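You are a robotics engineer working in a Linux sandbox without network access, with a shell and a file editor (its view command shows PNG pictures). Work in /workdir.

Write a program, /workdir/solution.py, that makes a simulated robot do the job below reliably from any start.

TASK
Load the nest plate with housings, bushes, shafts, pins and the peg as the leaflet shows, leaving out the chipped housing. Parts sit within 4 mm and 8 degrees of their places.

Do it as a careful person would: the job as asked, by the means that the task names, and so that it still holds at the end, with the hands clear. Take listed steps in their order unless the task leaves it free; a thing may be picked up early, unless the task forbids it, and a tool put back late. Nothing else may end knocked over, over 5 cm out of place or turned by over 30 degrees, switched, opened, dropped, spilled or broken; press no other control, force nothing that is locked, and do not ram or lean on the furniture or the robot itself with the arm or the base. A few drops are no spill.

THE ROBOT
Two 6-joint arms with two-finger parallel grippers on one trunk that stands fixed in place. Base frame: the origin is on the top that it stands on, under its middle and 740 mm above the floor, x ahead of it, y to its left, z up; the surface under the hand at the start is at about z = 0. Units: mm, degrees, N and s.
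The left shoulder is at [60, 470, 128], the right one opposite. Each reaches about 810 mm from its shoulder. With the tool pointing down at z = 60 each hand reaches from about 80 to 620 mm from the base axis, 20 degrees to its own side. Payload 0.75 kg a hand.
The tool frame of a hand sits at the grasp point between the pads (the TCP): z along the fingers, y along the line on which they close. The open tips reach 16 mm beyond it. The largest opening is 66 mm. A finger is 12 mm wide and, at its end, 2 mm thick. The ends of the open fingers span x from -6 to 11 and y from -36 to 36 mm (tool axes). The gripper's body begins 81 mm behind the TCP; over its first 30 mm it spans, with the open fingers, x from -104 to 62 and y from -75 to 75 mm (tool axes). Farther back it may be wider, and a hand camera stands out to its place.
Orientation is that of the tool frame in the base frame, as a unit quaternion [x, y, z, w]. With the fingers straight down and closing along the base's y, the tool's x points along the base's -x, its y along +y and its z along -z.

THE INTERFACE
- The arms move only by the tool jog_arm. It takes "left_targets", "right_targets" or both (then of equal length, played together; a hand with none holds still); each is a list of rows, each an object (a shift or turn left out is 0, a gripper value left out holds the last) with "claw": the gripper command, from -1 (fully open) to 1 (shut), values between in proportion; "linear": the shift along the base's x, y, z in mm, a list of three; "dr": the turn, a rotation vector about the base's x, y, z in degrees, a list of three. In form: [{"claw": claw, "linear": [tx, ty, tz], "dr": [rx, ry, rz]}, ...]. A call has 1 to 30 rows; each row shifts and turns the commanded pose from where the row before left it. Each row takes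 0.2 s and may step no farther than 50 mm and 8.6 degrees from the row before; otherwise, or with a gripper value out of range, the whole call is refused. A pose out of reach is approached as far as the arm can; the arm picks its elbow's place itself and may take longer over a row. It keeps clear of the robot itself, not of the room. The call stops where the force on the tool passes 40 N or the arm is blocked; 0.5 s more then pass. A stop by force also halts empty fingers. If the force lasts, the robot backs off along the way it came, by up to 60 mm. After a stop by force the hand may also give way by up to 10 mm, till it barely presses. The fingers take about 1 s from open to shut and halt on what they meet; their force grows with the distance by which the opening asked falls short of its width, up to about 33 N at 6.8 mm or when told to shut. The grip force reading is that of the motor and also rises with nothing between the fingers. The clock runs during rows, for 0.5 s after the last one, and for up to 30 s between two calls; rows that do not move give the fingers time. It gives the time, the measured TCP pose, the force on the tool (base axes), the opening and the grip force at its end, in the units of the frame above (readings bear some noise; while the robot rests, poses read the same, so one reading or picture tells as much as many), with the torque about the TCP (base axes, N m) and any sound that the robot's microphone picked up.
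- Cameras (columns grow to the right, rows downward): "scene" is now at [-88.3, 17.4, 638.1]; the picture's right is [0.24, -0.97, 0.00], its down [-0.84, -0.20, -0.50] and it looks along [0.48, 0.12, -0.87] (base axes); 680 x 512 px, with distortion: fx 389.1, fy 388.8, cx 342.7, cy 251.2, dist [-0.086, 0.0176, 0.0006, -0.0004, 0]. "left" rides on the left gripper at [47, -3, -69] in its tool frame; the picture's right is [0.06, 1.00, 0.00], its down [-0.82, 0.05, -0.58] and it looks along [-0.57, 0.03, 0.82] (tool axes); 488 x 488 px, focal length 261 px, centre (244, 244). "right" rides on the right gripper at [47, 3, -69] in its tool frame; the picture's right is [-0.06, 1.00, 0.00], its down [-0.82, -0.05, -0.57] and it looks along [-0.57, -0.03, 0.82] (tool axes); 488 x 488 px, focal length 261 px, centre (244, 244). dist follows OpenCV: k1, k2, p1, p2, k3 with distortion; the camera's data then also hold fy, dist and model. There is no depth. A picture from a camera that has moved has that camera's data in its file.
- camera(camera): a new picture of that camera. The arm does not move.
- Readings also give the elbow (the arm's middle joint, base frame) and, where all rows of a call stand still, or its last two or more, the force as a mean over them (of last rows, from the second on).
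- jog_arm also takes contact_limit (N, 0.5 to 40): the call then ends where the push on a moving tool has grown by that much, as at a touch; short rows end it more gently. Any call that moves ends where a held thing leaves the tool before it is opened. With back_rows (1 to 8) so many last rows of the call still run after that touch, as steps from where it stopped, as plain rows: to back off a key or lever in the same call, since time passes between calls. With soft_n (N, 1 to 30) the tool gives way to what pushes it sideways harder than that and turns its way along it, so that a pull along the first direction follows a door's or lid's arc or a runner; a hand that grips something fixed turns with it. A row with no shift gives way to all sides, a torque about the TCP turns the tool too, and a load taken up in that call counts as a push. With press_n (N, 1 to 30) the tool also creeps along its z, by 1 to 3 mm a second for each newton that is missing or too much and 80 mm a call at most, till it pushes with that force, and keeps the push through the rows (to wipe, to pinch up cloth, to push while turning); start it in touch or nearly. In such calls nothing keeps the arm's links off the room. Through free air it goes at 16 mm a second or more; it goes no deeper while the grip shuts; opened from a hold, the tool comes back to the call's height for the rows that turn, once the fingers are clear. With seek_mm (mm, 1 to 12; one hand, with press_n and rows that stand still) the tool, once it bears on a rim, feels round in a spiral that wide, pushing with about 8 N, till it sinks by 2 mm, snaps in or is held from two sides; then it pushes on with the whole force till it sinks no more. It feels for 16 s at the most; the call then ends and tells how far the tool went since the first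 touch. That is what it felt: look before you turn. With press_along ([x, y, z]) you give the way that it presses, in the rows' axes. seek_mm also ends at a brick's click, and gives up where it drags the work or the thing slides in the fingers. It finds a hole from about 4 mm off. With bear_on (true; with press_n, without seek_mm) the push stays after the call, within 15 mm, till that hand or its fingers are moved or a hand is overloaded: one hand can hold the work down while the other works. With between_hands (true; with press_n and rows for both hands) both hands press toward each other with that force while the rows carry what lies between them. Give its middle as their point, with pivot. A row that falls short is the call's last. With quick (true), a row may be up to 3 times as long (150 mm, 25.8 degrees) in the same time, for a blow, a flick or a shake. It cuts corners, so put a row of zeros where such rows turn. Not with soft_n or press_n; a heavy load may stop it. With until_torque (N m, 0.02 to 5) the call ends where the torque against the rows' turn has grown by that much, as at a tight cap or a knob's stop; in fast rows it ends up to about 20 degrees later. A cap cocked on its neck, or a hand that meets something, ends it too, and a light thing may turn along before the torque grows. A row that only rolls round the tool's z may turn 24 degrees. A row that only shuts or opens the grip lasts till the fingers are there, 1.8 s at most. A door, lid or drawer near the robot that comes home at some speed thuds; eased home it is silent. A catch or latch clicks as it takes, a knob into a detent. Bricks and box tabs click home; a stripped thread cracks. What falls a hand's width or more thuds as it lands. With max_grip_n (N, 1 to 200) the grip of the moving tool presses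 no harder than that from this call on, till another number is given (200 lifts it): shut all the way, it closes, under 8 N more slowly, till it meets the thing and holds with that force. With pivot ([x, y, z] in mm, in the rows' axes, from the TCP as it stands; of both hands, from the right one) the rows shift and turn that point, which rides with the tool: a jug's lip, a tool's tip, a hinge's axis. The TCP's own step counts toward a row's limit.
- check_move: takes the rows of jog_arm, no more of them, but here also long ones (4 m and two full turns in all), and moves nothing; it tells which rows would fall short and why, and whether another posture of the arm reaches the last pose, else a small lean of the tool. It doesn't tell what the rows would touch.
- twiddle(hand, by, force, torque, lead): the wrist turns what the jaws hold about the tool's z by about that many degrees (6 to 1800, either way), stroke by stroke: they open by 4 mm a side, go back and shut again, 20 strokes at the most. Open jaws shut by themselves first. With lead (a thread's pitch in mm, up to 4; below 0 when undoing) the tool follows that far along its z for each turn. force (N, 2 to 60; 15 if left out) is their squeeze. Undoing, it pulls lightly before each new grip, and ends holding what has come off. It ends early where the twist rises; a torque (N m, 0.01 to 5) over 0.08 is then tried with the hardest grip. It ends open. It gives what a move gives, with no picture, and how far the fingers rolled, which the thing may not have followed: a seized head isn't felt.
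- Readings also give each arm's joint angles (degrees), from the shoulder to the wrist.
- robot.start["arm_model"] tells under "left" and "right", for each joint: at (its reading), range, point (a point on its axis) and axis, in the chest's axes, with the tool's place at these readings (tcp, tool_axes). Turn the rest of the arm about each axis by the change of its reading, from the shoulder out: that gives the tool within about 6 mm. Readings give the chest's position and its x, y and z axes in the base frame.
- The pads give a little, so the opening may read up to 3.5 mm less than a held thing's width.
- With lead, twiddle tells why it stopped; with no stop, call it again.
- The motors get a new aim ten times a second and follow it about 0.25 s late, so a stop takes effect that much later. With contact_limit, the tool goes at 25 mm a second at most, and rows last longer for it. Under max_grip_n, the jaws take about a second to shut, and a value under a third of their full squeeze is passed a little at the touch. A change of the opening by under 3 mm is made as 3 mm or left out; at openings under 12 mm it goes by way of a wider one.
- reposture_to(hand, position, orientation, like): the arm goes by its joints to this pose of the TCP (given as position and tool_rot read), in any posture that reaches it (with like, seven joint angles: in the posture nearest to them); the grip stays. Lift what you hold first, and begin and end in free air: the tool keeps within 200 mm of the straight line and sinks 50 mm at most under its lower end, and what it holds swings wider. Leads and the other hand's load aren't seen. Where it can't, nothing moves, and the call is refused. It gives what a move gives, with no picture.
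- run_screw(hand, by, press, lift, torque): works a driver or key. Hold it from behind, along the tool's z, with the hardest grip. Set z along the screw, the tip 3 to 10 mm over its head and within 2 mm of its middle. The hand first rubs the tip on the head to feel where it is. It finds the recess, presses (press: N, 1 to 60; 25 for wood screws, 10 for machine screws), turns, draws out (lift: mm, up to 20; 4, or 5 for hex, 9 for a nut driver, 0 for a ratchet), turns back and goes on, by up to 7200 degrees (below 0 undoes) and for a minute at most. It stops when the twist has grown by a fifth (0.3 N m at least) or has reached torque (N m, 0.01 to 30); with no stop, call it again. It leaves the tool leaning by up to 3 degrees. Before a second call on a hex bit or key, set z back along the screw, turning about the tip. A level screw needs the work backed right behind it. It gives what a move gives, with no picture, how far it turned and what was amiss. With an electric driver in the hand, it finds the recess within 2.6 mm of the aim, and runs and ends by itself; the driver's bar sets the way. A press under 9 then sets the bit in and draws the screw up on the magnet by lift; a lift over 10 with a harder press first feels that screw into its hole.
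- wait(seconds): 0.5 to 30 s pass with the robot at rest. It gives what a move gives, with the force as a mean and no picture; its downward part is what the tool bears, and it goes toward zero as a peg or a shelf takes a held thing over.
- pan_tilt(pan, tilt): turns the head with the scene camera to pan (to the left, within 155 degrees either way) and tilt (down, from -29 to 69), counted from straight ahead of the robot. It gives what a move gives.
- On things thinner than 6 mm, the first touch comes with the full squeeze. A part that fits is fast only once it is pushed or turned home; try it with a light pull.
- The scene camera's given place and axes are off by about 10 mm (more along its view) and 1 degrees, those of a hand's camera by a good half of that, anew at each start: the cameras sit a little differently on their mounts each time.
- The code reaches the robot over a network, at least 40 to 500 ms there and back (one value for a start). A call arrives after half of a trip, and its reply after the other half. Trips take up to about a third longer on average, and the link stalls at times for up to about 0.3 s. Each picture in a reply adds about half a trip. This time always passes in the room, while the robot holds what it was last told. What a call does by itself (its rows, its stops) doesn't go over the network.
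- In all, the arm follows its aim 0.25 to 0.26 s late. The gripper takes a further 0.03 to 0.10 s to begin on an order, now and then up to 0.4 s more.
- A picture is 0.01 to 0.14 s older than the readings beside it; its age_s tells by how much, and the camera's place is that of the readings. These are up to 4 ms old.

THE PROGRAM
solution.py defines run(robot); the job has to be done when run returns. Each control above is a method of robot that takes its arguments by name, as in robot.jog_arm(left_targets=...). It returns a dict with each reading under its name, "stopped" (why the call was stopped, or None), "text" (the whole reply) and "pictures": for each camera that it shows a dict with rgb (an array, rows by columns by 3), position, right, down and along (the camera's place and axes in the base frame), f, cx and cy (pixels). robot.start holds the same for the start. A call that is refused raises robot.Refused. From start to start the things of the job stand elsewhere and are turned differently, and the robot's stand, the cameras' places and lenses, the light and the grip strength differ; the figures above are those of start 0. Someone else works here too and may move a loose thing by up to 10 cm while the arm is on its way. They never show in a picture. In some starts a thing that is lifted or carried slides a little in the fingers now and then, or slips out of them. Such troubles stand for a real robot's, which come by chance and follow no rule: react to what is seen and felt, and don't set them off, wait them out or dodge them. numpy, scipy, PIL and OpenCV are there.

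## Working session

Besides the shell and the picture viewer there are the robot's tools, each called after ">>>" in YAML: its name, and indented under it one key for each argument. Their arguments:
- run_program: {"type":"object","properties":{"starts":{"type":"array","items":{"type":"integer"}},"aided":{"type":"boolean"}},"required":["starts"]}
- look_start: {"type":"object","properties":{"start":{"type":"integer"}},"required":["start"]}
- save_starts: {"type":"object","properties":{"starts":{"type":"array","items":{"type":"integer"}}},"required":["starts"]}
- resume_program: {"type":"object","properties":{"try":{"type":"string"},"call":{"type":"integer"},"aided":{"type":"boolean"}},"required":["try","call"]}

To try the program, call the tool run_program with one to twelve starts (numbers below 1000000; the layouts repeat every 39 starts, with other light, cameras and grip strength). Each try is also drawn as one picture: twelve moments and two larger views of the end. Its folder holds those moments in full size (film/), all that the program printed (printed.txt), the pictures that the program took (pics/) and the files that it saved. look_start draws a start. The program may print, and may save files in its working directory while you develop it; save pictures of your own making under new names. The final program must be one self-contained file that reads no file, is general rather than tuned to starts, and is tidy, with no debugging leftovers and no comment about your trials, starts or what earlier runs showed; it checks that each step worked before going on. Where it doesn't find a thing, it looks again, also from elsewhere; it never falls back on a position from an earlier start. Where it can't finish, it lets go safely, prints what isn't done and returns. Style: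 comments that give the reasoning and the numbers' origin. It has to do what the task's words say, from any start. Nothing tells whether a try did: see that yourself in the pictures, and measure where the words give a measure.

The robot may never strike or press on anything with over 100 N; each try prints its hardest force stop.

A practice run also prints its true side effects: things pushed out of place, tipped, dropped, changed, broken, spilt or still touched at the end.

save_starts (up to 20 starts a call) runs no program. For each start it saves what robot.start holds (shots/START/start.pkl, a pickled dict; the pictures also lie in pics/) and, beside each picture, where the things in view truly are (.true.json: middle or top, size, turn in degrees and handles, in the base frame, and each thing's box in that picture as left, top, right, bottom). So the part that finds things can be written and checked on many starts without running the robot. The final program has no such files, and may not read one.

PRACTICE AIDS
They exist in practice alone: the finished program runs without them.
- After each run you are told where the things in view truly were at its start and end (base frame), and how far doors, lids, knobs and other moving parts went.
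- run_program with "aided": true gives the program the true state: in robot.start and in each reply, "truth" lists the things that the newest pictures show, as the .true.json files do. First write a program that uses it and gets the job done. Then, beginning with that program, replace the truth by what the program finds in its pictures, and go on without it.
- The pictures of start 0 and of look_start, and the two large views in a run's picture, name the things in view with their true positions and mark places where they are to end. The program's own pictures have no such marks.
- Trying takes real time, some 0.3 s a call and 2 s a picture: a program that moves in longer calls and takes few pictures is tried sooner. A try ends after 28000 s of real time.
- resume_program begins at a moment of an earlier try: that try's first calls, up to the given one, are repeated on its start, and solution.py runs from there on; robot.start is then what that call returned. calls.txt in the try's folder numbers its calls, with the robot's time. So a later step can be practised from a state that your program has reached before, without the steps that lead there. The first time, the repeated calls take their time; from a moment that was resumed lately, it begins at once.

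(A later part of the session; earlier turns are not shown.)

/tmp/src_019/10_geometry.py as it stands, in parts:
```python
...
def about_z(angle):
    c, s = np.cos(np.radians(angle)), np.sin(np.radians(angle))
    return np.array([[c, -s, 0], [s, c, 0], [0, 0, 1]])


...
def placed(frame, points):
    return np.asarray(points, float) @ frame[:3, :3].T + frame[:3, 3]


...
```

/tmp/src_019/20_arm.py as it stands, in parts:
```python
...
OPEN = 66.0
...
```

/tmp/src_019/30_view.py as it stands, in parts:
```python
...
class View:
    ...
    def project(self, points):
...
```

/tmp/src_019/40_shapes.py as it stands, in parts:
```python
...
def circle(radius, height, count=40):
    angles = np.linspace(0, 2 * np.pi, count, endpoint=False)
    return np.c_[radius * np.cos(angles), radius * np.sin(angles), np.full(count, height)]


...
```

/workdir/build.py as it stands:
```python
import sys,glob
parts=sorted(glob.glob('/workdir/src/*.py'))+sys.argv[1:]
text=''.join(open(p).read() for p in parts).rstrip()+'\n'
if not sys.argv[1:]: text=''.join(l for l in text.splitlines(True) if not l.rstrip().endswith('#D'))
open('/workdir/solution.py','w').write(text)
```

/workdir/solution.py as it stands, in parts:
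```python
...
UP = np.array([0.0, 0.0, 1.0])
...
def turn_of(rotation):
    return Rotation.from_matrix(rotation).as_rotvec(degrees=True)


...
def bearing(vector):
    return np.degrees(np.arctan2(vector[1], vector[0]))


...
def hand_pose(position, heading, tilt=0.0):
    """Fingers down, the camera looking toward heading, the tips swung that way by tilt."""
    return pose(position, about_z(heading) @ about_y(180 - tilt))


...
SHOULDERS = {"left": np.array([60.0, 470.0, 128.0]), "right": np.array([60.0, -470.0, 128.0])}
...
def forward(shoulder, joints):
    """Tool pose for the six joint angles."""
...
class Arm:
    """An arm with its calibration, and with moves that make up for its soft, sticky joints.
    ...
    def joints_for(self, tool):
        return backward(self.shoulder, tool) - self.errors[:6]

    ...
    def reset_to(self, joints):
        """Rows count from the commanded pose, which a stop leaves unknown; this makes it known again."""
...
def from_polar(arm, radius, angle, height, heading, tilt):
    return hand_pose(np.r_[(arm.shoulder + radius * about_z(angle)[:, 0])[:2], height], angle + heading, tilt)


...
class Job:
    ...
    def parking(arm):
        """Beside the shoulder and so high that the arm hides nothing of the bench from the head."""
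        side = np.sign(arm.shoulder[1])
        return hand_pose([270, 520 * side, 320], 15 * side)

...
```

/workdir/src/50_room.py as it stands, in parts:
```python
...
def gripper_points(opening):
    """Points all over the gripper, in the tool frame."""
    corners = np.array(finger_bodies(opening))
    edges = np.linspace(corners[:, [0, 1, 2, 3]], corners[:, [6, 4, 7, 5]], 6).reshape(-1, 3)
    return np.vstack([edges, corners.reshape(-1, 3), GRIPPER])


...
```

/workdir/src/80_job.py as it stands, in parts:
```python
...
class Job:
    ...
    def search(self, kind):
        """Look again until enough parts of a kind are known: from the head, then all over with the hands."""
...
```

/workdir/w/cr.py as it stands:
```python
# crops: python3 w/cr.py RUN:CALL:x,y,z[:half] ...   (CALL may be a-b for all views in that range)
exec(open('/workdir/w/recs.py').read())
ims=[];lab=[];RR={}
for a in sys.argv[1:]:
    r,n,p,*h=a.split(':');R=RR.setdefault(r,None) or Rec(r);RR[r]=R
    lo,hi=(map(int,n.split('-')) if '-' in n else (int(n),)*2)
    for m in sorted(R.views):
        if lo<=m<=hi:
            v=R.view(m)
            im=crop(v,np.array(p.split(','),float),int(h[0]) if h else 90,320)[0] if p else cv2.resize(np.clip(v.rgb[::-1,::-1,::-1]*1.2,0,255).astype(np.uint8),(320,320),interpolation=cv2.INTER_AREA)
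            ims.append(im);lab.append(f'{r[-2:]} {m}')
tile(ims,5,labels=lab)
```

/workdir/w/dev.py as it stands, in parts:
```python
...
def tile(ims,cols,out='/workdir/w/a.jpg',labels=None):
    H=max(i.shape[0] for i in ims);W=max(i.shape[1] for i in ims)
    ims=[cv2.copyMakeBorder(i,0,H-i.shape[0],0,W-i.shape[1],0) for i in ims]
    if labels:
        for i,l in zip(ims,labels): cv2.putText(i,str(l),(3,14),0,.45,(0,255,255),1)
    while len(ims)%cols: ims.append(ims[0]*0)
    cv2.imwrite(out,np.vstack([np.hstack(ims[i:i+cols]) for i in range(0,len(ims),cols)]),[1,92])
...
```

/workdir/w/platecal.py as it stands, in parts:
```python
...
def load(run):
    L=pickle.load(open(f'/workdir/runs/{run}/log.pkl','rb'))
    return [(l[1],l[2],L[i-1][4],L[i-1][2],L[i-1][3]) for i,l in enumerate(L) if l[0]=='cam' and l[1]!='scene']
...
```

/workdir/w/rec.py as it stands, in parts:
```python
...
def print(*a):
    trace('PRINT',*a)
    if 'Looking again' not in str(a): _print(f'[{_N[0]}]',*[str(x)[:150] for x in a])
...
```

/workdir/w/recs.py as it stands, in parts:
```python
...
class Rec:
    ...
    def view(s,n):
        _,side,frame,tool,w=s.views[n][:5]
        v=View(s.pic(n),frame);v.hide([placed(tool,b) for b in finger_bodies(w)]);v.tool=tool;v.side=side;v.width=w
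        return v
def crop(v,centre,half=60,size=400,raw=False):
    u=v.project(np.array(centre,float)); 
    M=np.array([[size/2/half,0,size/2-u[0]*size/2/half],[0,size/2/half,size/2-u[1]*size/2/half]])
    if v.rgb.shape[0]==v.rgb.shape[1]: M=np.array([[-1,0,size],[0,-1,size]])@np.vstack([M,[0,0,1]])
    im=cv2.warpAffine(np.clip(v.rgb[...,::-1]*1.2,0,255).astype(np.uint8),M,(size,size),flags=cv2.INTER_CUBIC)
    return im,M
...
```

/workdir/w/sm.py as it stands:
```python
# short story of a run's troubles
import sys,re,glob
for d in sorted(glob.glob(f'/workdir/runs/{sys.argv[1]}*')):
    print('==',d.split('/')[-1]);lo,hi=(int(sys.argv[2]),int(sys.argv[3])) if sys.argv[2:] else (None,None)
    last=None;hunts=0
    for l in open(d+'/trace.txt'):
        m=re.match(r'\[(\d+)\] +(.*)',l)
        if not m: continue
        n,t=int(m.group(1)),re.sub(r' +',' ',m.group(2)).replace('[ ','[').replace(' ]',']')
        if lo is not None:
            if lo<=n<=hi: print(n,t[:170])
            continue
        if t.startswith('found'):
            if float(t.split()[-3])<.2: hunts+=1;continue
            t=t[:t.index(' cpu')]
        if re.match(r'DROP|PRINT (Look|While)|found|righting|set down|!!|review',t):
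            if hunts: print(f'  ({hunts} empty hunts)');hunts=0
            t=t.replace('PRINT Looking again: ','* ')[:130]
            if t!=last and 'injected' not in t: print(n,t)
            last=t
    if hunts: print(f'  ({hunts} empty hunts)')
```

View /workdir/runs/020_start118/film.png

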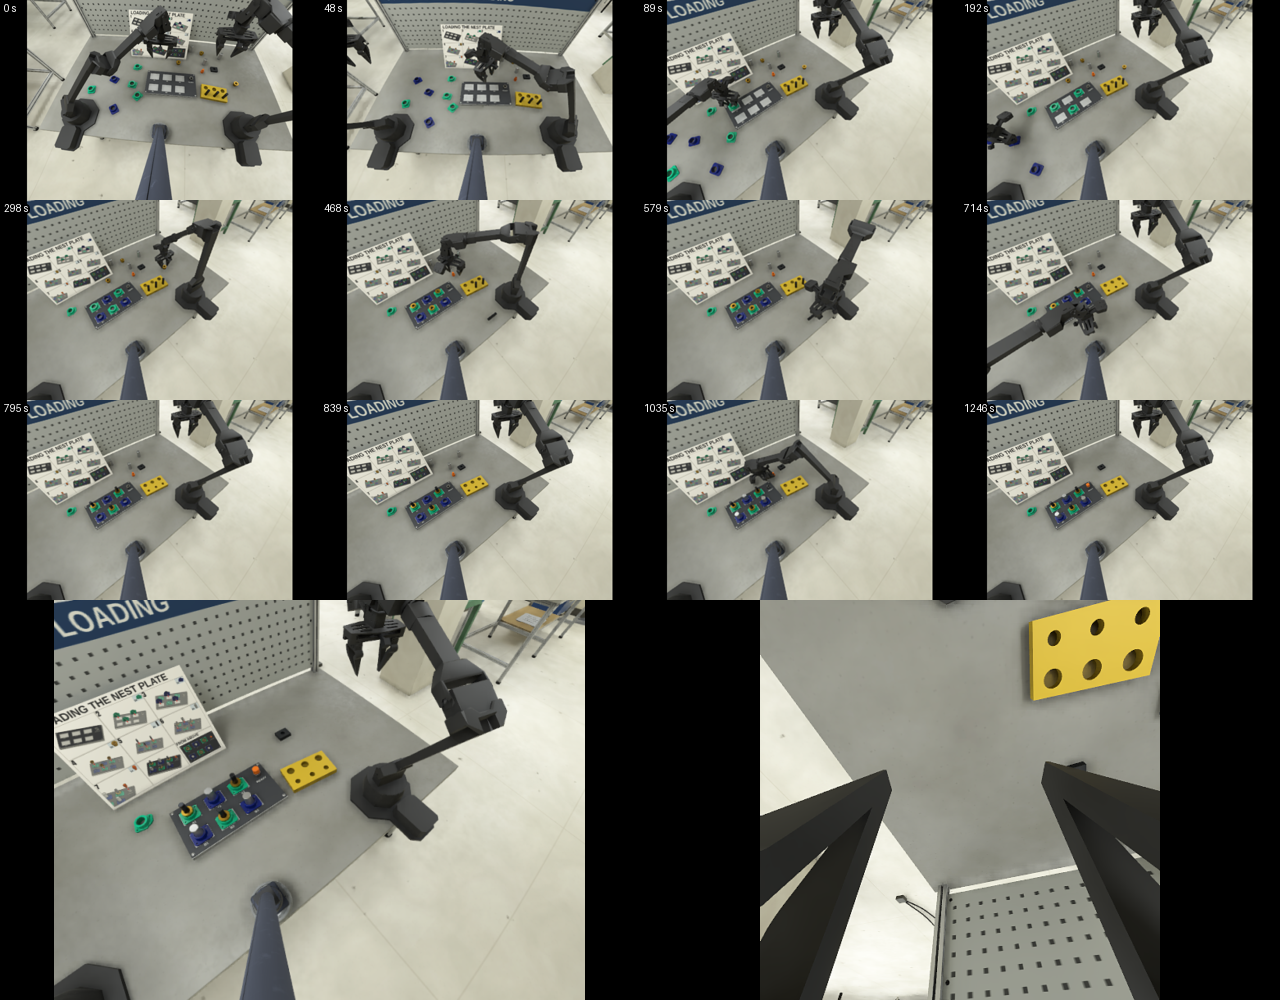

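```bash
cd /workdir && cat > /tmp/a.py <<'E'
exec(open('/workdir/w/recs.py').read())
for r in ('020_start118','020_start86','020_start88','020_start117'):
    R=Rec(r)
    ls=[(i+1,len(d.get('truth',[])) if d.get('truth') is not None else None) for i,(n,k,d) in enumerate(R.log) if n=='camera']
    print(r,ls[-8:])
R=Rec('020_start118');print(R.log[-2][2]['truth'])
E
python3 /tmp/a.py; python3 w/sm.py 020_start87 318 365; python3 w/cr.py 020_start87:340-364:158,-390,11:70 020_start87:333-335:190,-360,40:120
```

```text
020_start118 [(666, 0), (673, 0), (675, 0), (677, 0), (679, 0), (682, 0), (684, 0), (686, 0)]
020_start86 [(680, 0), (690, 0), (692, 0), (694, 0), (696, 0), (698, 0), (700, 0), (702, 0)]
020_start88 [(588, 0), (597, 0), (600, 0), (602, 0), (604, 0), (606, 0), (608, 0), (610, 0)]
020_start117 [(615, 16), (622, 16), (624, 16), (626, 16), (628, 16), (630, 16), (632, 16), (634, 16)]
[]
== 020_start87
319 held [0. 0.1 0.4 -0.5 0. 0.] 1.00 73
319 host [0.3 0.2 0.1] 0.81 105
320 descend 1 [-0.1 -0.5 1.]
321 plunge [-0.2 -0.2 0.5]
325 host [0.4 -0.5 0.] 0.94 81
325 seen bush A1 [0.2 0.5 -0. 0.2 -0.2 0.] 0.85 [1.]
325 bush right [191.1 -360.6] -> A3
328 plan 3.36 [174. 39.7 28.6 -84.7 15.] [571.7 63.7 48.4 -4. 15.]
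331 close look [-1.7 0. 0.] 0.69
332 descend 1 [-0.9 0.7 0.8]
333 grasp miss [0.5 0.2 -0.1]
334 width 33.10
336 !! jog_arm stopped in row 7 (right hand): the held thing left the tool; the commanded pose is now the measured one []
336 PRINT Looking again: stopped in row 7 (right hand): the held thing left the tool.
344 hunt bush [190.9 -354.6 0.] 3
344 found [155.6 -392.5 11.] lean 164.78 0.33 cpu 2.38
350 hunt bush [155.6 -392.5 0.] 3
350 found [155.3 -391.6 14.9] lean 179.69 0.53 cpu 1.94
357 review 3
357 seen green housing A1 [1.5 0.8 -0.3 0.1 0. 0.2] 0.97 [0.4 0.6 0.3]
357 seen bush A1 [0.2 0. -1.2 -0.4 -0.3 0.] 0.88 [0.5 1. 0.4]
357 seen blue housing A2 [0.5 -0.4 -0.2 0. -0. -0.1] 0.89 [1. 0.9 1.]
357 seen green housing A3 [0. -0.1 -1.1 -0. 0.1 0.4] 0.85 [0.8 1. 1.]
357 seen blue housing B1 [-0.5 -0.4 0. -0. 0. -0.8] 0.78 [1. 0.5 0.6]
357 seen green housing B2 [-0.4 1.1 -0.3 -0. 0. -0.4] 0.95 [0.5 0.6 0.6]
357 seen bush B2 [-0.4 -0.3 -1.1 0.5 0.4 0.] 0.83 [1. 1. 1.]
357 seen blue housing B3 [-0.8 1.1 -0.2 -0.1 0. -0.5] 0.85 [1. 1. 1.]
357 PRINT Looking again: no hand can get at a bush.
364 hunt bush [155.3 -391.6 0.] 3
364 found [157.3 -390.7 13.3] lean 162.18 0.60 cpu 1.99
364 PRINT Looking again: no hand can get at a bush.
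```

View /workdir/w/a.jpg

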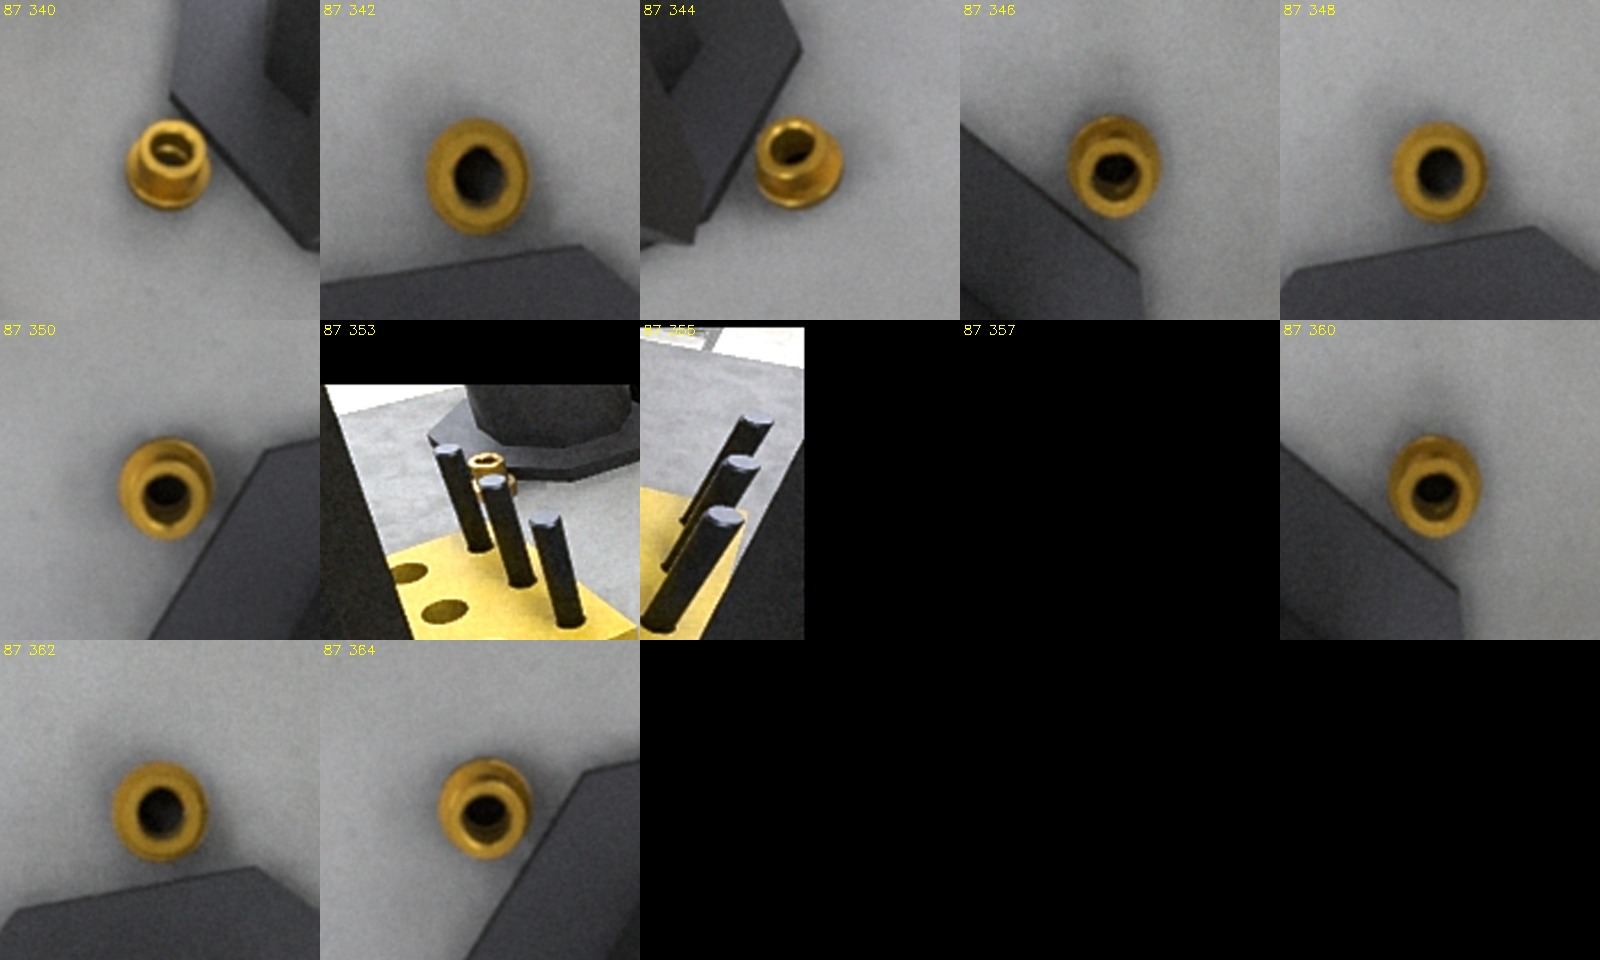

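```bash
cd /workdir; for d in runs/01[0-9]_* runs/020_*; do [ -f $d/trace.txt ] && awk -v d=$(basename $d) '/^\[[0-9]+\] (green|blue|bush|shaft|pin|peg|righting)/{k=$2" "$3} /!!.*left the tool/{print d,$1,k,$6,$7}' $d/trace.txt; done; ls -d runs/01[0-9]_* runs/020_* | wc -l; python3 w/sm.py 020_start80 118 156; python3 w/sm.py 020_start81 248 302;python3 w/sm.py 020_start112 430 445
```

```text
010_start8 [164] blue housing row 5
016_start14 [330] pin right row 7
016_start16 [287] bush right row 6
017_start21 [228] bush right row 6
017_start24 [389] bush right row 6
018_start40 [491] pin right row 7
018_start41 [182] blue housing row 4
019_start68 [344] shaft right row 5
019_start75 [69] green housing row 6
020_start81 [311] bush left row 6
020_start82 [246] bush right row 7
020_start87 [48] green housing row 4
020_start87 [288] bush left row 6
020_start87 [336] bush right row 7
020_start96 [688] righting peg row 7
61
== 020_start80
118 held [-0.1 -0. 0.9 0.1 -1. -0.2] 0.93 130
118 seat [0.1 1. 0.8] 0.98 42
120 held [-0.2 -0. 1.2 -0.3 -1.1 -0.3] 0.88 129
120 seat [0.3 1.3 0.7] 0.92 36
123 descend 3 [0.4 0.1 2.4]
124 plunge [-0.4 -0.1 1.1]
128 seat [-0.1 0.7 0.5] 1.00 55
128 seen green housing A3 [-0.1 1.1 0. -0. -0. -0.4] 0.88 [1.]
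128 green housing left [494.8 497.4] -> A1
129 !! jog_arm None ['left hand out of reach, approached as far as the arm can: row 19 (row 19: joint 5 at its end (1 is at the shoulder); short by 31.0 mm and 6.0 degrees)']
131 !! jog_arm None ['left hand out of reach, approached as far as the arm can: row 4 (row 4: joint 5 at its end (1 is at the shoulder); short by 10.0 mm and 0.0 degrees)']
131 PRINT Looking again: the left arm fell short of its goal.
131 green housing left [494.8 497.4] -> A1
133 !! jog_arm None ['left hand out of reach, approached as far as the arm can: row 1 (row 1: joint 5 at its end (1 is at the shoulder); short by 6.0 mm and 0.0 degrees)']
135 !! jog_arm None ['left hand out of reach, approached as far as the arm can: row 1 (row 1: joint 5 at its end (1 is at the shoulder); short by 9.0 mm and 0.0 degrees)']
135 PRINT Looking again: the left arm fell short of its goal.
135 green housing left [494.8 497.4] -> A1
137 !! jog_arm None ['left hand out of reach, approached as far as the arm can: row 1 (row 1: joint 5 at its end (1 is at the shoulder); short by 7.0 mm and 0.0 degrees)']
139 !! jog_arm None ['left hand out of reach, approached as far as the arm can: row 2 (row 2: joint 5 at its end (1 is at the shoulder); short by 27.0 mm and 0.0 degrees)']
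139 PRINT Looking again: the left arm fell short of its goal.
139 green housing left [494.8 497.4] -> A1
141 !! jog_arm None ['left hand out of reach, approached as far as the arm can: row 1 (row 1: joint 5 at its end (1 is at the shoulder); short by 5.0 mm and 0.0 degrees)']
143 !! jog_arm None ['left hand out of reach, approached as far as the arm can: row 1 (row 1: joint 5 at its end (1 is at the shoulder); short by 6.0 mm and 1.0 degrees)']
143 PRINT Looking again: the left arm fell short of its goal.
143 green housing left [494.8 497.4] -> A1
145 !! jog_arm None ['left hand out of reach, approached as far as the arm can: row 2 (row 2: joint 5 at its end (1 is at the shoulder); short by 27.0 mm and 0.0 degrees)']
147 !! jog_arm None ['left hand out of reach, approached as far as the arm can: row 1 (row 1: joint 5 at its end (1 is at the shoulder); short by 6.0 mm and 0.0 degrees)']
147 PRINT Looking again: the left arm fell short of its goal.
147 green housing left [494.8 497.4] -> A1
149 !! jog_arm None ['left hand out of reach, approached as far as the arm can: row 2 (row 2: joint 5 at its end (1 is at the shoulder); short by 27.0 mm and 0.0 degrees)']
152 corners [None, np.True_, np.True_, np.True_]
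154 corners [None, np.True_, np.True_, np.True_]
156 corners [None, None, np.True_, np.True_]
== 020_start81
249 host [0.3 -0.2 0.] 0.99 81
249 seen bush A1 [-0.1 0.9 -0. 0. -0.1 -0.] 0.86 [1.]
249 bush right [166.8 -346.1] -> B2
253 plan 5.59 [166. 47.6 28.6 -122.6 15.] [599.2 67.9 48.4 -7.1 15.]
256 !! jog_arm None ["right hand out of reach, approached as far as the arm can: row 5 (row 5: the arm would meet the robot's body; short by 12.0 mm and 0.0 degrees)"]
257 close look [-1.5 1.5 0.] 0.79
258 !! jog_arm None ["right hand out of reach, approached as far as the arm can: row 4 (row 4: the arm would meet the robot's body; short by 4.0 mm and 0.0 degrees)"]
258 descend 1 [0.2 0.1 -6.1]
259 !! jog_arm None ["right hand out of reach, approached as far as the arm can: row 3 (row 3: the arm would meet the robot's body; short by 4.0 mm and 0.0 degrees)"]
259 grasp miss [2.9 0.5 11.]
260 width 0.00
261 PRINT Looking again: the fingers missed a bush.
269 hunt bush [169.8 -343.9 0.] 3
269 found [152.7 -347.8 11.] lean 0.00 0.89 cpu 1.52
277 review 3
277 seen green housing A1 [0.5 -0.8 0.4 0.1 0.1 -0.3] 0.85 [0.4 0.5 0.2]
277 seen bush A1 [-0.2 0.6 -0.6 -0.5 -0.4 0.] 0.94 [0.7 1. 0.6]
277 seen blue housing A2 [-0.7 0.4 -0.3 0. 0. 0.] 0.85 [1. 0.9 1.]
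277 seen bush A3 [1.7 -0.4 -0.5 -0. 0.2 0.] 0.91 [0.7 1. 0.5]
283 seen green housing A3 [-0.2 0.3 0.3 0.1 -0.1 -0.6] 0.99 [0.5 0.5 0.5]
283 seen bush A3 [-0.2 0.3 -0.8 -0.2 0.2 -0.] 0.89 [1. 1. 1.]
283 seen blue housing B1 [1.1 0.5 0.1 -0.1 0. 0.5] 0.80 [1. 0.8 0.4]
283 seen green housing B2 [0.7 -0.2 -0.3 -0. 0. -0.1] 0.84 [0.7 1. 1.]
283 seen blue housing B3 [-0.9 -1. -0.6 -0. 0.1 0.2] 0.96 [1. 0.5 1.]
283 bush right [153.6 -348.1] -> [150. -20.]
286 plan 0.59 [157.2 52.7 27. -6.6 0.] [463.2 78.7 27. -3.7 0.]
288 close look [-0.1 -0. -0.] 0.73
289 descend 1 [0. 0.3 0.1]
290 grasp miss [-0.3 -0.3 0.2]
291 width 32.80
296 held [-0. -0. 0.7 0. 1.7 -0.1] 0.70 106
302 set down [0.5 1. -1.2] 0.09 0.86
302 bush left [150.3 -18.5] -> B2
== 020_start112
431 host [0.6 0.2 0.] 1.00 43
431 seen shaft A1 [-2.1 1.6 0.7 0.7 1.1 -0.] 0.87 [1.]
431 pin right [209.2 -432.3] -> B3
433 plan 0.20 [156.5 15.5 42. 29.5 0.] [431.8 58.3 56.2 2.1 0.]
435 close look [0.2 0.4 0.] 0.80
436 descend 1 [-0.6 0.9 0.2]
437 !! jog_arm None ["right hand out of reach, approached as far as the arm can: row 2 (row 2: the arm would meet the robot's body; short by 4.0 mm and 0.0 degrees)"]
437 grasp miss [0.4 1.4 5.3]
438 width 23.70
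443 held [-0.2 -0.2 1.2 0.1 0.2 0.] 0.87 85
443 host [-0.1 -0.3 0.] 0.89 93
445 held [-0.1 -0.2 1.1 0. 0.1 -0.1] 0.88 86
445 host [0.5 0.4 0.] 0.90 99
```

```bash
cd /workdir && cat > /tmp/a.py <<'E'
exec(open('/workdir/w/recs.py').read())
np.set_printoptions(precision=1,suppress=True,linewidth=200)
for r,ns in (('020_start80',range(124,153)),('020_start81',range(255,261)),('020_start112',(436,437))):
    R=Rec(r)
    for n in ns:
        name,k,d=R.log[n-1]
        if name=='camera': continue
        side='left' if 'left_targets' in k or k.get('hand')=='left' else 'right'
        print(r[-2:],n,name,len(k.get(side+'_targets',[])),np.array(d[side+'_position']),np.array(d[side+'_joint angles']),[l[58:330] for l in d['text'].split('\n') if 'reach' in l] if n in (129,131,133,256,258,259,437) else '')
print({s:[(j['range']) for j in R.start['arm_model'][s]['joints']] if isinstance(R.start['arm_model'][s],dict) and 'joints' in R.start['arm_model'][s] else R.start['arm_model'][s] for s in ('left','right')})
E
python3 /tmp/a.py
```

```text
80 124 jog_arm 5 [326.1 141.   35. ] [53.1 22.4  0.  97.3 -4.9 62.4  6.7] 
80 125 jog_arm 2 [329.1 144.3  34.1] [52.6 22.5  0.  97.3 -5.2 62.6  6.7] 
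80 126 jog_arm 6 [326.4 142.5  54.8] [53.1 21.   0.  95.4 -5.1 66.6  6.7] 
80 127 jog_arm 6 [326.1 142.2 109. ] [53.1 17.1  0.  90.2 -4.8 75.5  6.6] 
80 129 jog_arm 27 [476.  467.3 304.6] [  -8.4   25.8    0.    41.6   23.1  125.7 -106.2] ['row 19 (row 19: joint 5 at its end (1 is at the shoulder); short by 31.0 mm and 6.0 degrees)']
80 130 reposture_to 0 [476.5 467.4 301.9] [  -8.5   25.8    0.    42.2   23.   125.3 -106.5] 
80 131 jog_arm 17 [389.2 473.1 345. ] [ -11.4    7.3    0.    61.4   22.2  125.5 -109.3] ['row 4 (row 4: joint 5 at its end (1 is at the shoulder); short by 10.0 mm and 0.0 degrees)']
80 132 reposture_to 0 [389.2 473.1 345. ] [ -11.3    7.3    0.    61.4   22.2  125.5 -109.3] 
80 133 jog_arm 14 [388.6 473.2 346.2] [ -11.3    7.3    0.    61.1   22.2  125.7 -109.3] ['row 1 (row 1: joint 5 at its end (1 is at the shoulder); short by 6.0 mm and 0.0 degrees)']
80 134 reposture_to 0 [388.9 475.7 344.6] [ -11.7    7.2    0.    61.4   22.1  125.5 -109.5] 
80 135 jog_arm 14 [388.1 475.9 344.4] [ -11.8    7.3    0.    61.5   22.1  125.7 -109.5] 
80 136 reposture_to 0 [388.9 479.  342. ] [ -12.2    7.2    0.    62.    21.9  125.2 -109.8] 
80 137 jog_arm 14 [387.9 479.3 342.8] [ -12.3    7.3    0.    61.9   21.9  125.6 -109.8] 
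80 138 reposture_to 0 [388.7 479.6 340. ] [ -12.3    7.3    0.    62.5   21.8  125.1 -109.9] 
80 139 jog_arm 14 [388.  481.5 343.7] [ -12.9    7.2    0.    61.8   22.3  125.5 -109.5] 
80 140 reposture_to 0 [388.9 481.9 340.9] [ -12.9    7.2    0.    62.4   22.2  125.1 -109.8] 
80 141 jog_arm 14 [387.8 481.4 342.9] [ -12.8    7.3    0.    61.9   22.2  125.6 -109.7] 
80 142 reposture_to 0 [388.6 481.5 340.3] [ -12.8    7.2    0.    62.5   22.1  125.1 -109.9] 
80 143 jog_arm 14 [387.9 481.5 342.3] [ -12.8    7.2    0.    62.    22.1  125.4 -109.7] 
80 144 reposture_to 0 [388.8 481.9 339.3] [ -12.8    7.2    0.    62.7   22.   125.  -109.8] 
80 145 jog_arm 14 [388.  484.  344.4] [ -13.4    7.2    0.    61.7   22.6  125.6 -109.3] 
80 146 reposture_to 0 [388.5 484.4 341.8] [ -13.4    7.2    0.    62.3   22.4  125.2 -109.5] 
80 147 jog_arm 14 [387.3 484.3 343. ] [ -13.4    7.2    0.    62.    22.4  125.7 -109.3] 
80 148 reposture_to 0 [387.9 484.3 340. ] [ -13.4    7.2    0.    62.6   22.3  125.2 -109.5] 
80 149 jog_arm 14 [387.7 486.4 345.1] [ -14.     7.2    0.    61.6   22.9  125.7 -109. ] 
80 150 reposture_to 0 [388.4 486.9 342. ] [ -14.     7.2    0.    62.2   22.7  125.2 -109.3] 
80 151 jog_arm 11 [484.9 502.4 105.3] [ -12.1   30.9    0.    73.2   16.8   98.2 -132.2] 
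81 255 jog_arm 24 [ 170.1 -359.1  114.2] [ 59.5 -26.    0.  139.4 -11.3  80.4 136.4] 
81 256 jog_arm 7 [ 170.8 -359.8   66.2] [ 59.5 -20.1   0.  145.5 -12.3  68.6 139. ] [" row 5 (row 5: the arm would meet the robot's body; short by 12.0 mm and 0.0 degrees)"]
81 258 jog_arm 6 [ 169.6 -357.2   43.3] [ 59.8 -16.1   0.  147.6 -12.4  62.6 139.9] [" row 4 (row 4: the arm would meet the robot's body; short by 4.0 mm and 0.0 degrees)"]
81 259 jog_arm 6 [ 169.4 -357.3   42.6] [ 59.8 -16.    0.  147.7 -12.4  62.4 139.9] [" row 3 (row 3: the arm would meet the robot's body; short by 4.0 mm and 0.0 degrees)"]
81 260 jog_arm 2 [ 169.6 -357.2   42.1] [ 59.8 -16.1   0.  147.8 -12.5  62.1 139.9] 
12 436 jog_arm 7 [ 210.7 -437.3   47.3] [ 16.9 -28.2   0.  153.7  -4.5  55.  -26. ] 
12 437 jog_arm 4 [ 211.3 -437.1   46.6] [ 16.8 -28.2   0.  153.8  -4.3  54.6 -26.3] [" row 2 (row 2: the arm would meet the robot's body; short by 4.0 mm and 0.0 degrees)"]
{'left': {'at': [-0.28, -3.72, 0.0, 90.71, 0.07, 94.19, -0.37], 'range': [[-175.0, 175.0], [-104.0, 70.0], [0.0, 0.0], [2.0, 178.0], [-175.0, 175.0], [-105.0, 126.0], [-175.0, 175.0]], 'point': [[60.0, 470.0, -48.0], [60.0, 470.0, 0.0], [60.0, 470.0, 0.0], [100.0, 470.2, 303.3], [299.7, 471.2, 313.8], [399.5, 471.7, 319.0], [397.4, 471.5, 214.3]], 'axis': [[0.0, 0.0, -1.0], [-0.0049, 1.0, 0.0], [0.0, 0.0, 0.0], [-0.0049, 1.0, 0.0], [-0.9986, -0.0049, -0.0524], [-0.0048, 1.0, -0.0013], [0.0207, 0.0014, 0.9998]], 'slides': [False, False, False, False, False, False, False], 'tcp': [395.5, 471.4, 119.3], 'tool_axes': [[-0.9998, 0.0009, 0.0199], [0.0009, 1.0, -0.0014], [-0.0199, -0.0014, -0.9998]]}, 'right': {'at': [27.34, -10.58, 0.0, 97.04, -0.03, 94.57, 27.11], 'range': [[-175.0, 175.0], [-104.0, 70.0], [0.0, 0.0], [2.0, 178.0], [-175.0, 175.0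], [-105.0, 126.0], [-175.0, 175.0]], 'point': [[60.0, -470.0, -48.0], [60.0, -470.0, 0.0], [60.0, -470.0, 0.0], [63.1, -468.4, 305.9], [240.4, -376.7, 318.2], [329.0, -330.9, 324.4], [327.4, -331.8, 219.7]], 'axis': [[0.0, 0.0, 1.0], [-0.4593, 0.8883, 0.0], [0.0, 0.0, 0.0], [-0.4593, 0.8883, 0.0], [0.8866, 0.4585, 0.0617], [-0.4593, 0.8883, -0.0006], [-0.0158, -0.0088, -0.9998]], 'slides': [False, False, False, False, False, False, False], 'tcp': [326.0, -332.6, 124.7], 'tool_axes': [[-0.9999, -0.0032, 0.015], [-0.0033, 1.0, -0.0087], [-0.015, -0.0088, -0.9998]]}}
```

```bash
cd /workdir && cat > /tmp/a.py <<'E'
exec(open('/workdir/w/recs.py').read())
R=Rec('020_start87');ims=[]
def octa(r,z,ph,n=8): return circle(r,z,n)@about_z(ph).T+[60,-470,0]
for n in (340,342,344,346,350,353):
    v=R.view(n)
    im,M=crop(v,np.array([130,-410,10.]),200 if n!=353 else 100,520)
    for P,col in ((octa(108,0,22.5),(0,0,255)),(octa(108,10,22.5),(0,255,0))):
        uv=v.project(P)@M[:,:2].T+M[:,2]
        cv2.polylines(im,[uv.round().astype(np.int32)],True,col,1)
    ims.append(im)
tile(ims,3)
E
python3 /tmp/a.py
```

```text
(no output)
```

View /workdir/w/a.jpg

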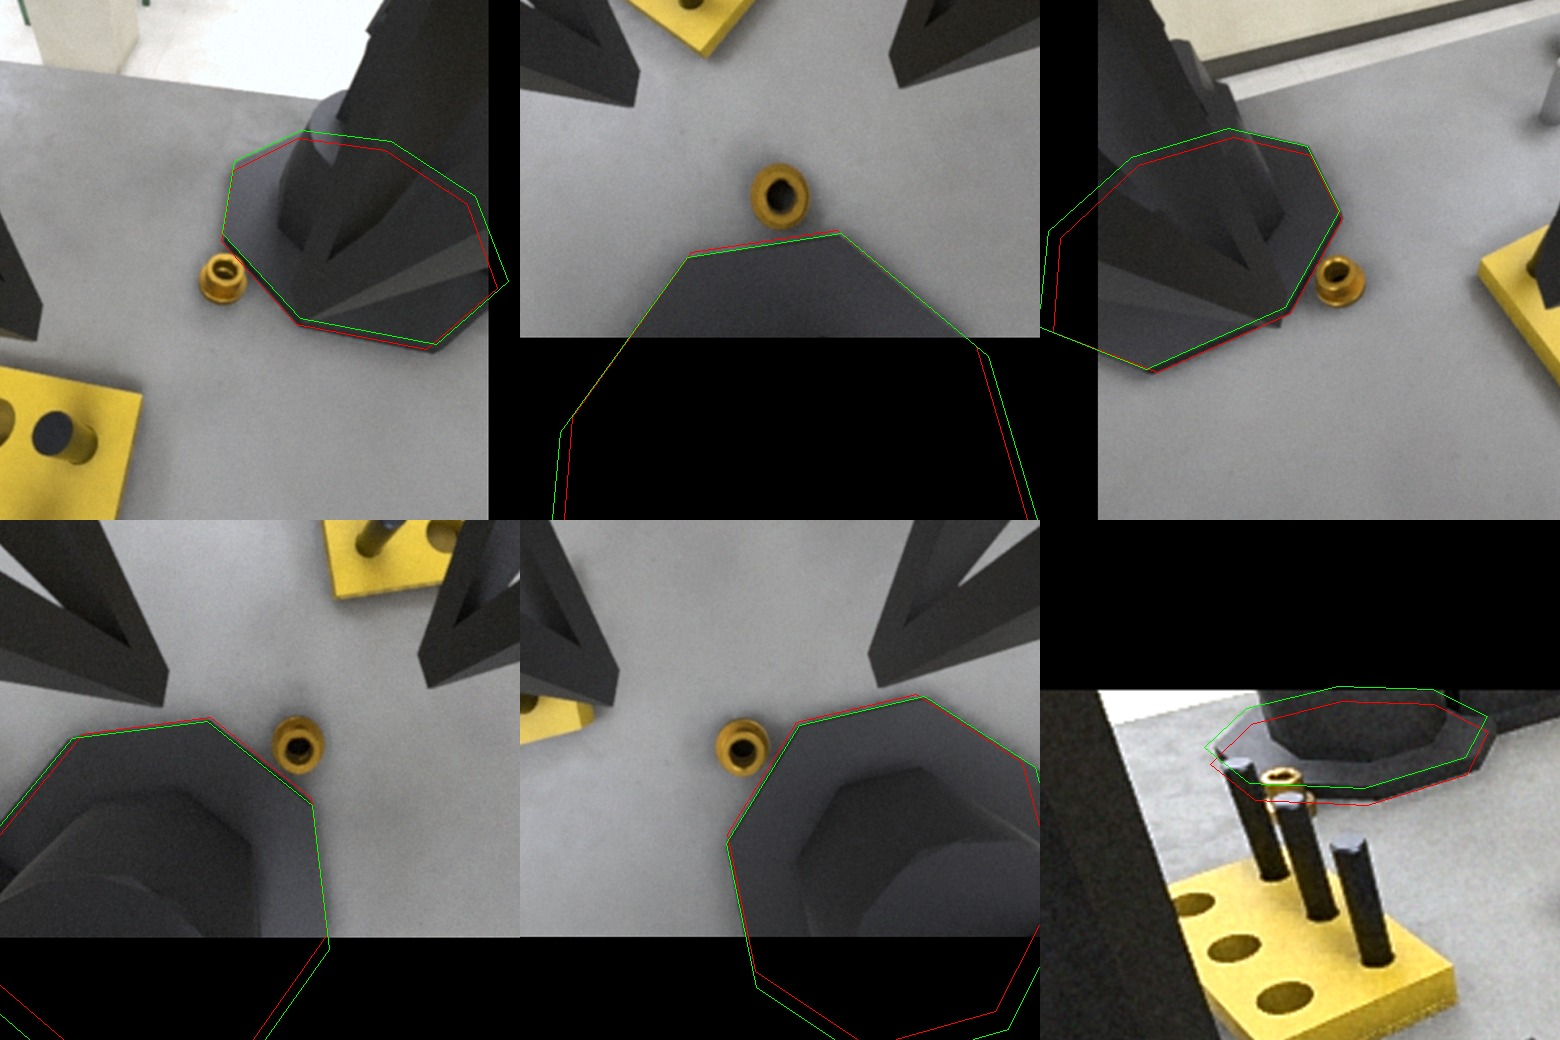

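```bash
cd /workdir && cp solution.py /tmp/sol_020.py && cat > w/ex9.py <<'E'
import pickle,re
def trace(*a): pass
def run(robot):
    out=[]
    arms=[Arm(robot,s) for s in SHOULDERS]
    for a in arms: a.reset_to(a.joints_for(Job.parking(a)))
    arm=arms[1]
    def probe(poses):
        rows=[];last=forward(arm.shoulder,arm.command)
        for p in poses:
            rows.append({'linear':(p[:3,3]-last[:3,3]).tolist(),'dr':turn_of(p[:3,:3]@last[:3,:3].T).tolist()});last=p
        try: return robot.check_move(right_targets=rows)['text']
        except robot.Refused as e: return 'REFUSED '+str(e)
    for ang in (45,):
      for z in (15,45):
        for tilt in (-40,-20,0,20,45):
            for h in range(-150,151,30):
                ps=[from_polar(arm,300,ang,150,h/2,tilt/2)]+[from_polar(arm,r,ang,z,h,tilt) for r in range(240,99,-5)]
                out.append(('base',ang,z,tilt,h,probe(ps)))
    for ang in (0,90):
        for h in (0,90):
            ps=[from_polar(arm,300,ang,150,h/2,0)]+[from_polar(arm,r,ang,15,h,0) for r in range(240,99,-5)]
            out.append(('base',ang,15,0,h,probe(ps)))
    for tilt in (-30,0,30):
        for h in range(-150,151,60):
            d=np.array([.6,-.8,0]);b=bearing(d*120-arm.shoulder)
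            ps=[from_polar(arm,350,50,150,h/2,tilt/2)]+[hand_pose(d*r+20*UP,b+h,tilt) for r in range(195,54,-5)]
            out.append(('pole',b,20,tilt,h,probe(ps)))
    pickle.dump(out,open('cm.pkl','wb'))
    print(out[0]);print(out[27])
E
python3 build.py w/ex9.py
```

```text
(no output)
```

>>> run_program:
  starts: [87]
  aided: true

```text
start 87: the program ran to its end; ended at 27 s after 134 calls; force stops 0; side effects: none; picture: runs/021_start87/film.png
truly, at the start (base frame, mm): printed housing middle [210.0, 387.0, 10.0], turned -125.0 degrees; printed housing middle [228.0, 532.0, 12.0], turned 70.0 degrees; flanged bush middle [194.0, -357.0, 11.0], turned -45.0 degrees; steel shaft middle [212.0, -159.0, 38.0], turned -88.0 degrees; thick pin middle [79.0, -141.0, 29.0], turned -96.0 degrees; printed housing middle [356.0, 503.0, 10.0], turned -92.0 degrees; printed housing middle [369.0, 615.0, 12.0], turned -15.0 degrees; flanged bush middle [131.0, 40.0, 11.0], turned 144.0 degrees; steel shaft middle [214.0, -215.0, 38.0], turned -88.0 degrees; thick pin middle [404.0, -128.0, 29.0], turned -107.0 degrees; printed housing middle [460.0, 487.0, 10.0], turned 163.0 degrees; printed housing middle [410.0, 60.0, 12.0], turned -27.0 degrees; flanged bush middle [138.0, -78.0, 11.0], turned -34.0 degrees; steel shaft middle [216.0, -271.0, 38.0], turned -88.0 degrees; thick pin middle [360.0, -388.0, 29.0], turned 124.0 degrees; ready peg middle [340.0, -141.0, 17.0], turned -18.0 degrees
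truly, at the end (base frame, mm): printed housing middle [210.0, 387.0, 10.0], turned -125.0 degrees; printed housing middle [228.0, 532.0, 12.0], turned 70.0 degrees; flanged bush middle [194.0, -357.0, 11.0], turned -45.0 degrees; steel shaft middle [212.0, -159.0, 38.0], turned -88.0 degrees; thick pin middle [79.0, -141.0, 29.0], turned -96.0 degrees; printed housing middle [356.0, 503.0, 10.0], turned -92.0 degrees; printed housing middle [369.0, 615.0, 12.0], turned -15.0 degrees; flanged bush middle [131.0, 40.0, 11.0], turned 144.0 degrees; steel shaft middle [214.0, -215.0, 38.0], turned -88.0 degrees; thick pin middle [404.0, -128.0, 29.0], turned -107.0 degrees; printed housing middle [460.0, 487.0, 10.0], turned 163.0 degrees; printed housing middle [410.0, 60.0, 12.0], turned -27.0 degrees; flanged bush middle [138.0, -78.0, 11.0], turned -34.0 degrees; steel shaft middle [216.0, -271.0, 38.0], turned -88.0 degrees; thick pin middle [360.0, -388.0, 29.0], turned 124.0 degrees; ready peg middle [340.0, -141.0, 17.0], turned -18.0 degrees
('base', 45, 15, -40, -150, "right hand would fall short: row 3, 4, 5, 6, 7, 8, 9, 10, 11, 12, 13, 14, 15, 16, 17, 18, 19, 20, 21, 22, 23, 24, 25, 26, 27, 28, 29, 30 (row 3: the arm would meet the robot's body; short by 6.0 mm and 1.0 degrees; no clear posture reaches the last pose from here)")
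('base', 45, 15, 0, 0, "right hand would fall short: row 24, 25, 26, 27, 28, 29, 30 (row 24: the arm would meet the robot's body; short by 6.0 mm and 0.0 degrees; no clear posture reaches the last pose from here)")
```

```bash
cd /workdir && cat > /tmp/a.py <<'E'
import pickle,re
out=pickle.load(open('/workdir/runs/021_start87/cm.pkl','rb'))
last=None
for k,ang,z,tilt,h,t in out:
    key=(k,round(ang) if k=='base' else 0,z,tilt)
    if key!=last: print();print(key,end=' ')
    last=key
    m=re.search(r'\(row (\d+): ([^;]*);',t)
    r0=240 if k=='base' else 195
    print(f"{h}:"+(f"{r0-5*(int(m.group(1))-2)}{'' if 'body' in m.group(2) else '('+m.group(2)[:9]+')'}" if m else 'ok' if 'REF' not in t else 'REF'),end='  ')
E
python3 /tmp/a.py
```

```text
('base', 45, 15, -40) -150:235  -120:210  -90:180  -60:150  -30:130  0:105  30:120  60:145  90:170  120:205  150:230  
('base', 45, 15, -20) -150:225  -120:195  -90:180  -60:165  -30:140  0:115  30:125  60:160  90:175  120:195  150:215  
('base', 45, 15, 0) -150:145  -120:175  -90:170  -60:175  -30:160  0:130  30:150  60:175  90:170  120:175  150:155  
('base', 45, 15, 20) -150:125  -120:160  -90:170  -60:195  -30:175  0:200  30:185  60:195  90:180  120:165  150:135  
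('base', 45, 15, 45) -150:115  -120:145  -90:165  -60:205  -30:215  0:215  30:210  60:210  90:180  120:150  150:125  
('base', 45, 45, -40) -150:235  -120:190  -90:165  -60:150  -30:140  0:125  30:135  60:150  90:165  120:185  150:230  
('base', 45, 45, -20) -150:165  -120:185  -90:165  -60:160  -30:140  0:120  30:135  60:155  90:165  120:180  150:175  
('base', 45, 45, 0) -150:140  -120:170  -90:165  -60:170  -30:150  0:125  30:140  60:165  90:170  120:170  150:150  
('base', 45, 45, 20) -150:125  -120:155  -90:165  -60:180  -30:175  0:145  30:165  60:185  90:165  120:160  150:135  
('base', 45, 45, 45) -150:130  -120:145  -90:165  -60:185  -30:195  0:215  30:200  60:195  90:170  120:150  150:140  
('base', 0, 15, 0) 0:155  90:165  
('base', 90, 15, 0) 0:160  90:180  
('pole', 0, 20, -30) -150:ok  -90:85  -30:115  30:185  90:130  150:95  
('pole', 0, 20, 0) -150:85  -90:95  -30:105  30:120  90:100  150:105  
('pole', 0, 20, 30) -150:120  -90:125  -30:95  30:ok  90:80  150:115  
```

```bash
cd /workdir && cat > /tmp/a.py <<'E'
exec(open('/workdir/w/dev.py').read())
import re
from scipy.optimize import differential_evolution
out=pickle.load(open('/workdir/runs/021_start87/cm.pkl','rb'))
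arm=Arm(FakeRobot,'right');P=gripper_points(OPEN)
D=[]
for k,ang,z,tilt,h,t in out:
    m=re.search(r'\(row (\d+): ([^;]*);',t)
    if k=='base':
        rs=np.arange(260,79,-2.5)
        pts=np.array([placed(from_polar(arm,r,ang,z,h,tilt),P) for r in rs])
        D.append(((round(ang),z,tilt,h),240-5*(int(m.group(1))-2)+2.5,np.linalg.norm(pts[...,:2]-arm.shoulder[:2],axis=2),pts[...,2]))
rad=np.array([d[2] for d in D]);hh=np.array([d[3] for d in D]);true=np.array([d[1] for d in D])
def pred(x):
    hit=np.zeros(rad.shape[:2],bool)
    for R,T in x.reshape(-1,2): hit|=((rad<R)&(hh<T)).any(2)
    hit[:,-1]=True
    return rs[hit.argmax(1)]
def cost(x):
    e=pred(x)-true
    return np.mean(np.where(e<0,-3*e,e))
r=differential_evolution(cost,[(90,135),(5,40),(70,125),(50,130),(30,100),(100,260)],maxiter=25,popsize=10,seed=1,polish=False)
print(r.x,r.fun);e=pred(r.x)-true
last=None
for d,x in zip(D,e):
    if d[0][:3]!=last: print();print(d[0][:3],end=' ')
    last=d[0][:3];print(f'{x:4.0f}',end='')
E
OMP_NUM_THREADS=1 python3 /tmp/a.py
```

```text
[118.55  38.84 109.08  93.75  59.35 147.34] 10.285087719298245

(45, 15, -40)   15  -2   0   5  15  22  25  10  10   2  20
(45, 15, -20)    0   2  -2   2   2  10  18   8   2   2  10
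(45, 15, 0)    8   5  12  10   5  38  15  10  12   5  -2
(45, 15, 20)   10   0  12   2  12  -2   2   2   2  -5   0
(45, 15, 45)   25   5  12   2  22  20  28  -2  -2   0  15
(45, 45, -40)   15  15  -2   0  -2  -5   2   0  -2  20  20
(45, 45, -20)    0 -18  -5  -5   2   5   8   0  -5 -12 -10
(45, 45, 0)   12 -10  10  10   0   0  10  15   5 -10   2
(45, 45, 20)   10  -5   5   8  -8   2   2   2   5 -10   0
(45, 45, 45)   10   5   2  20  12   2   8  10  -2   0   0
(0, 15, 0)   12  18
(90, 15, 0)    8   2
```

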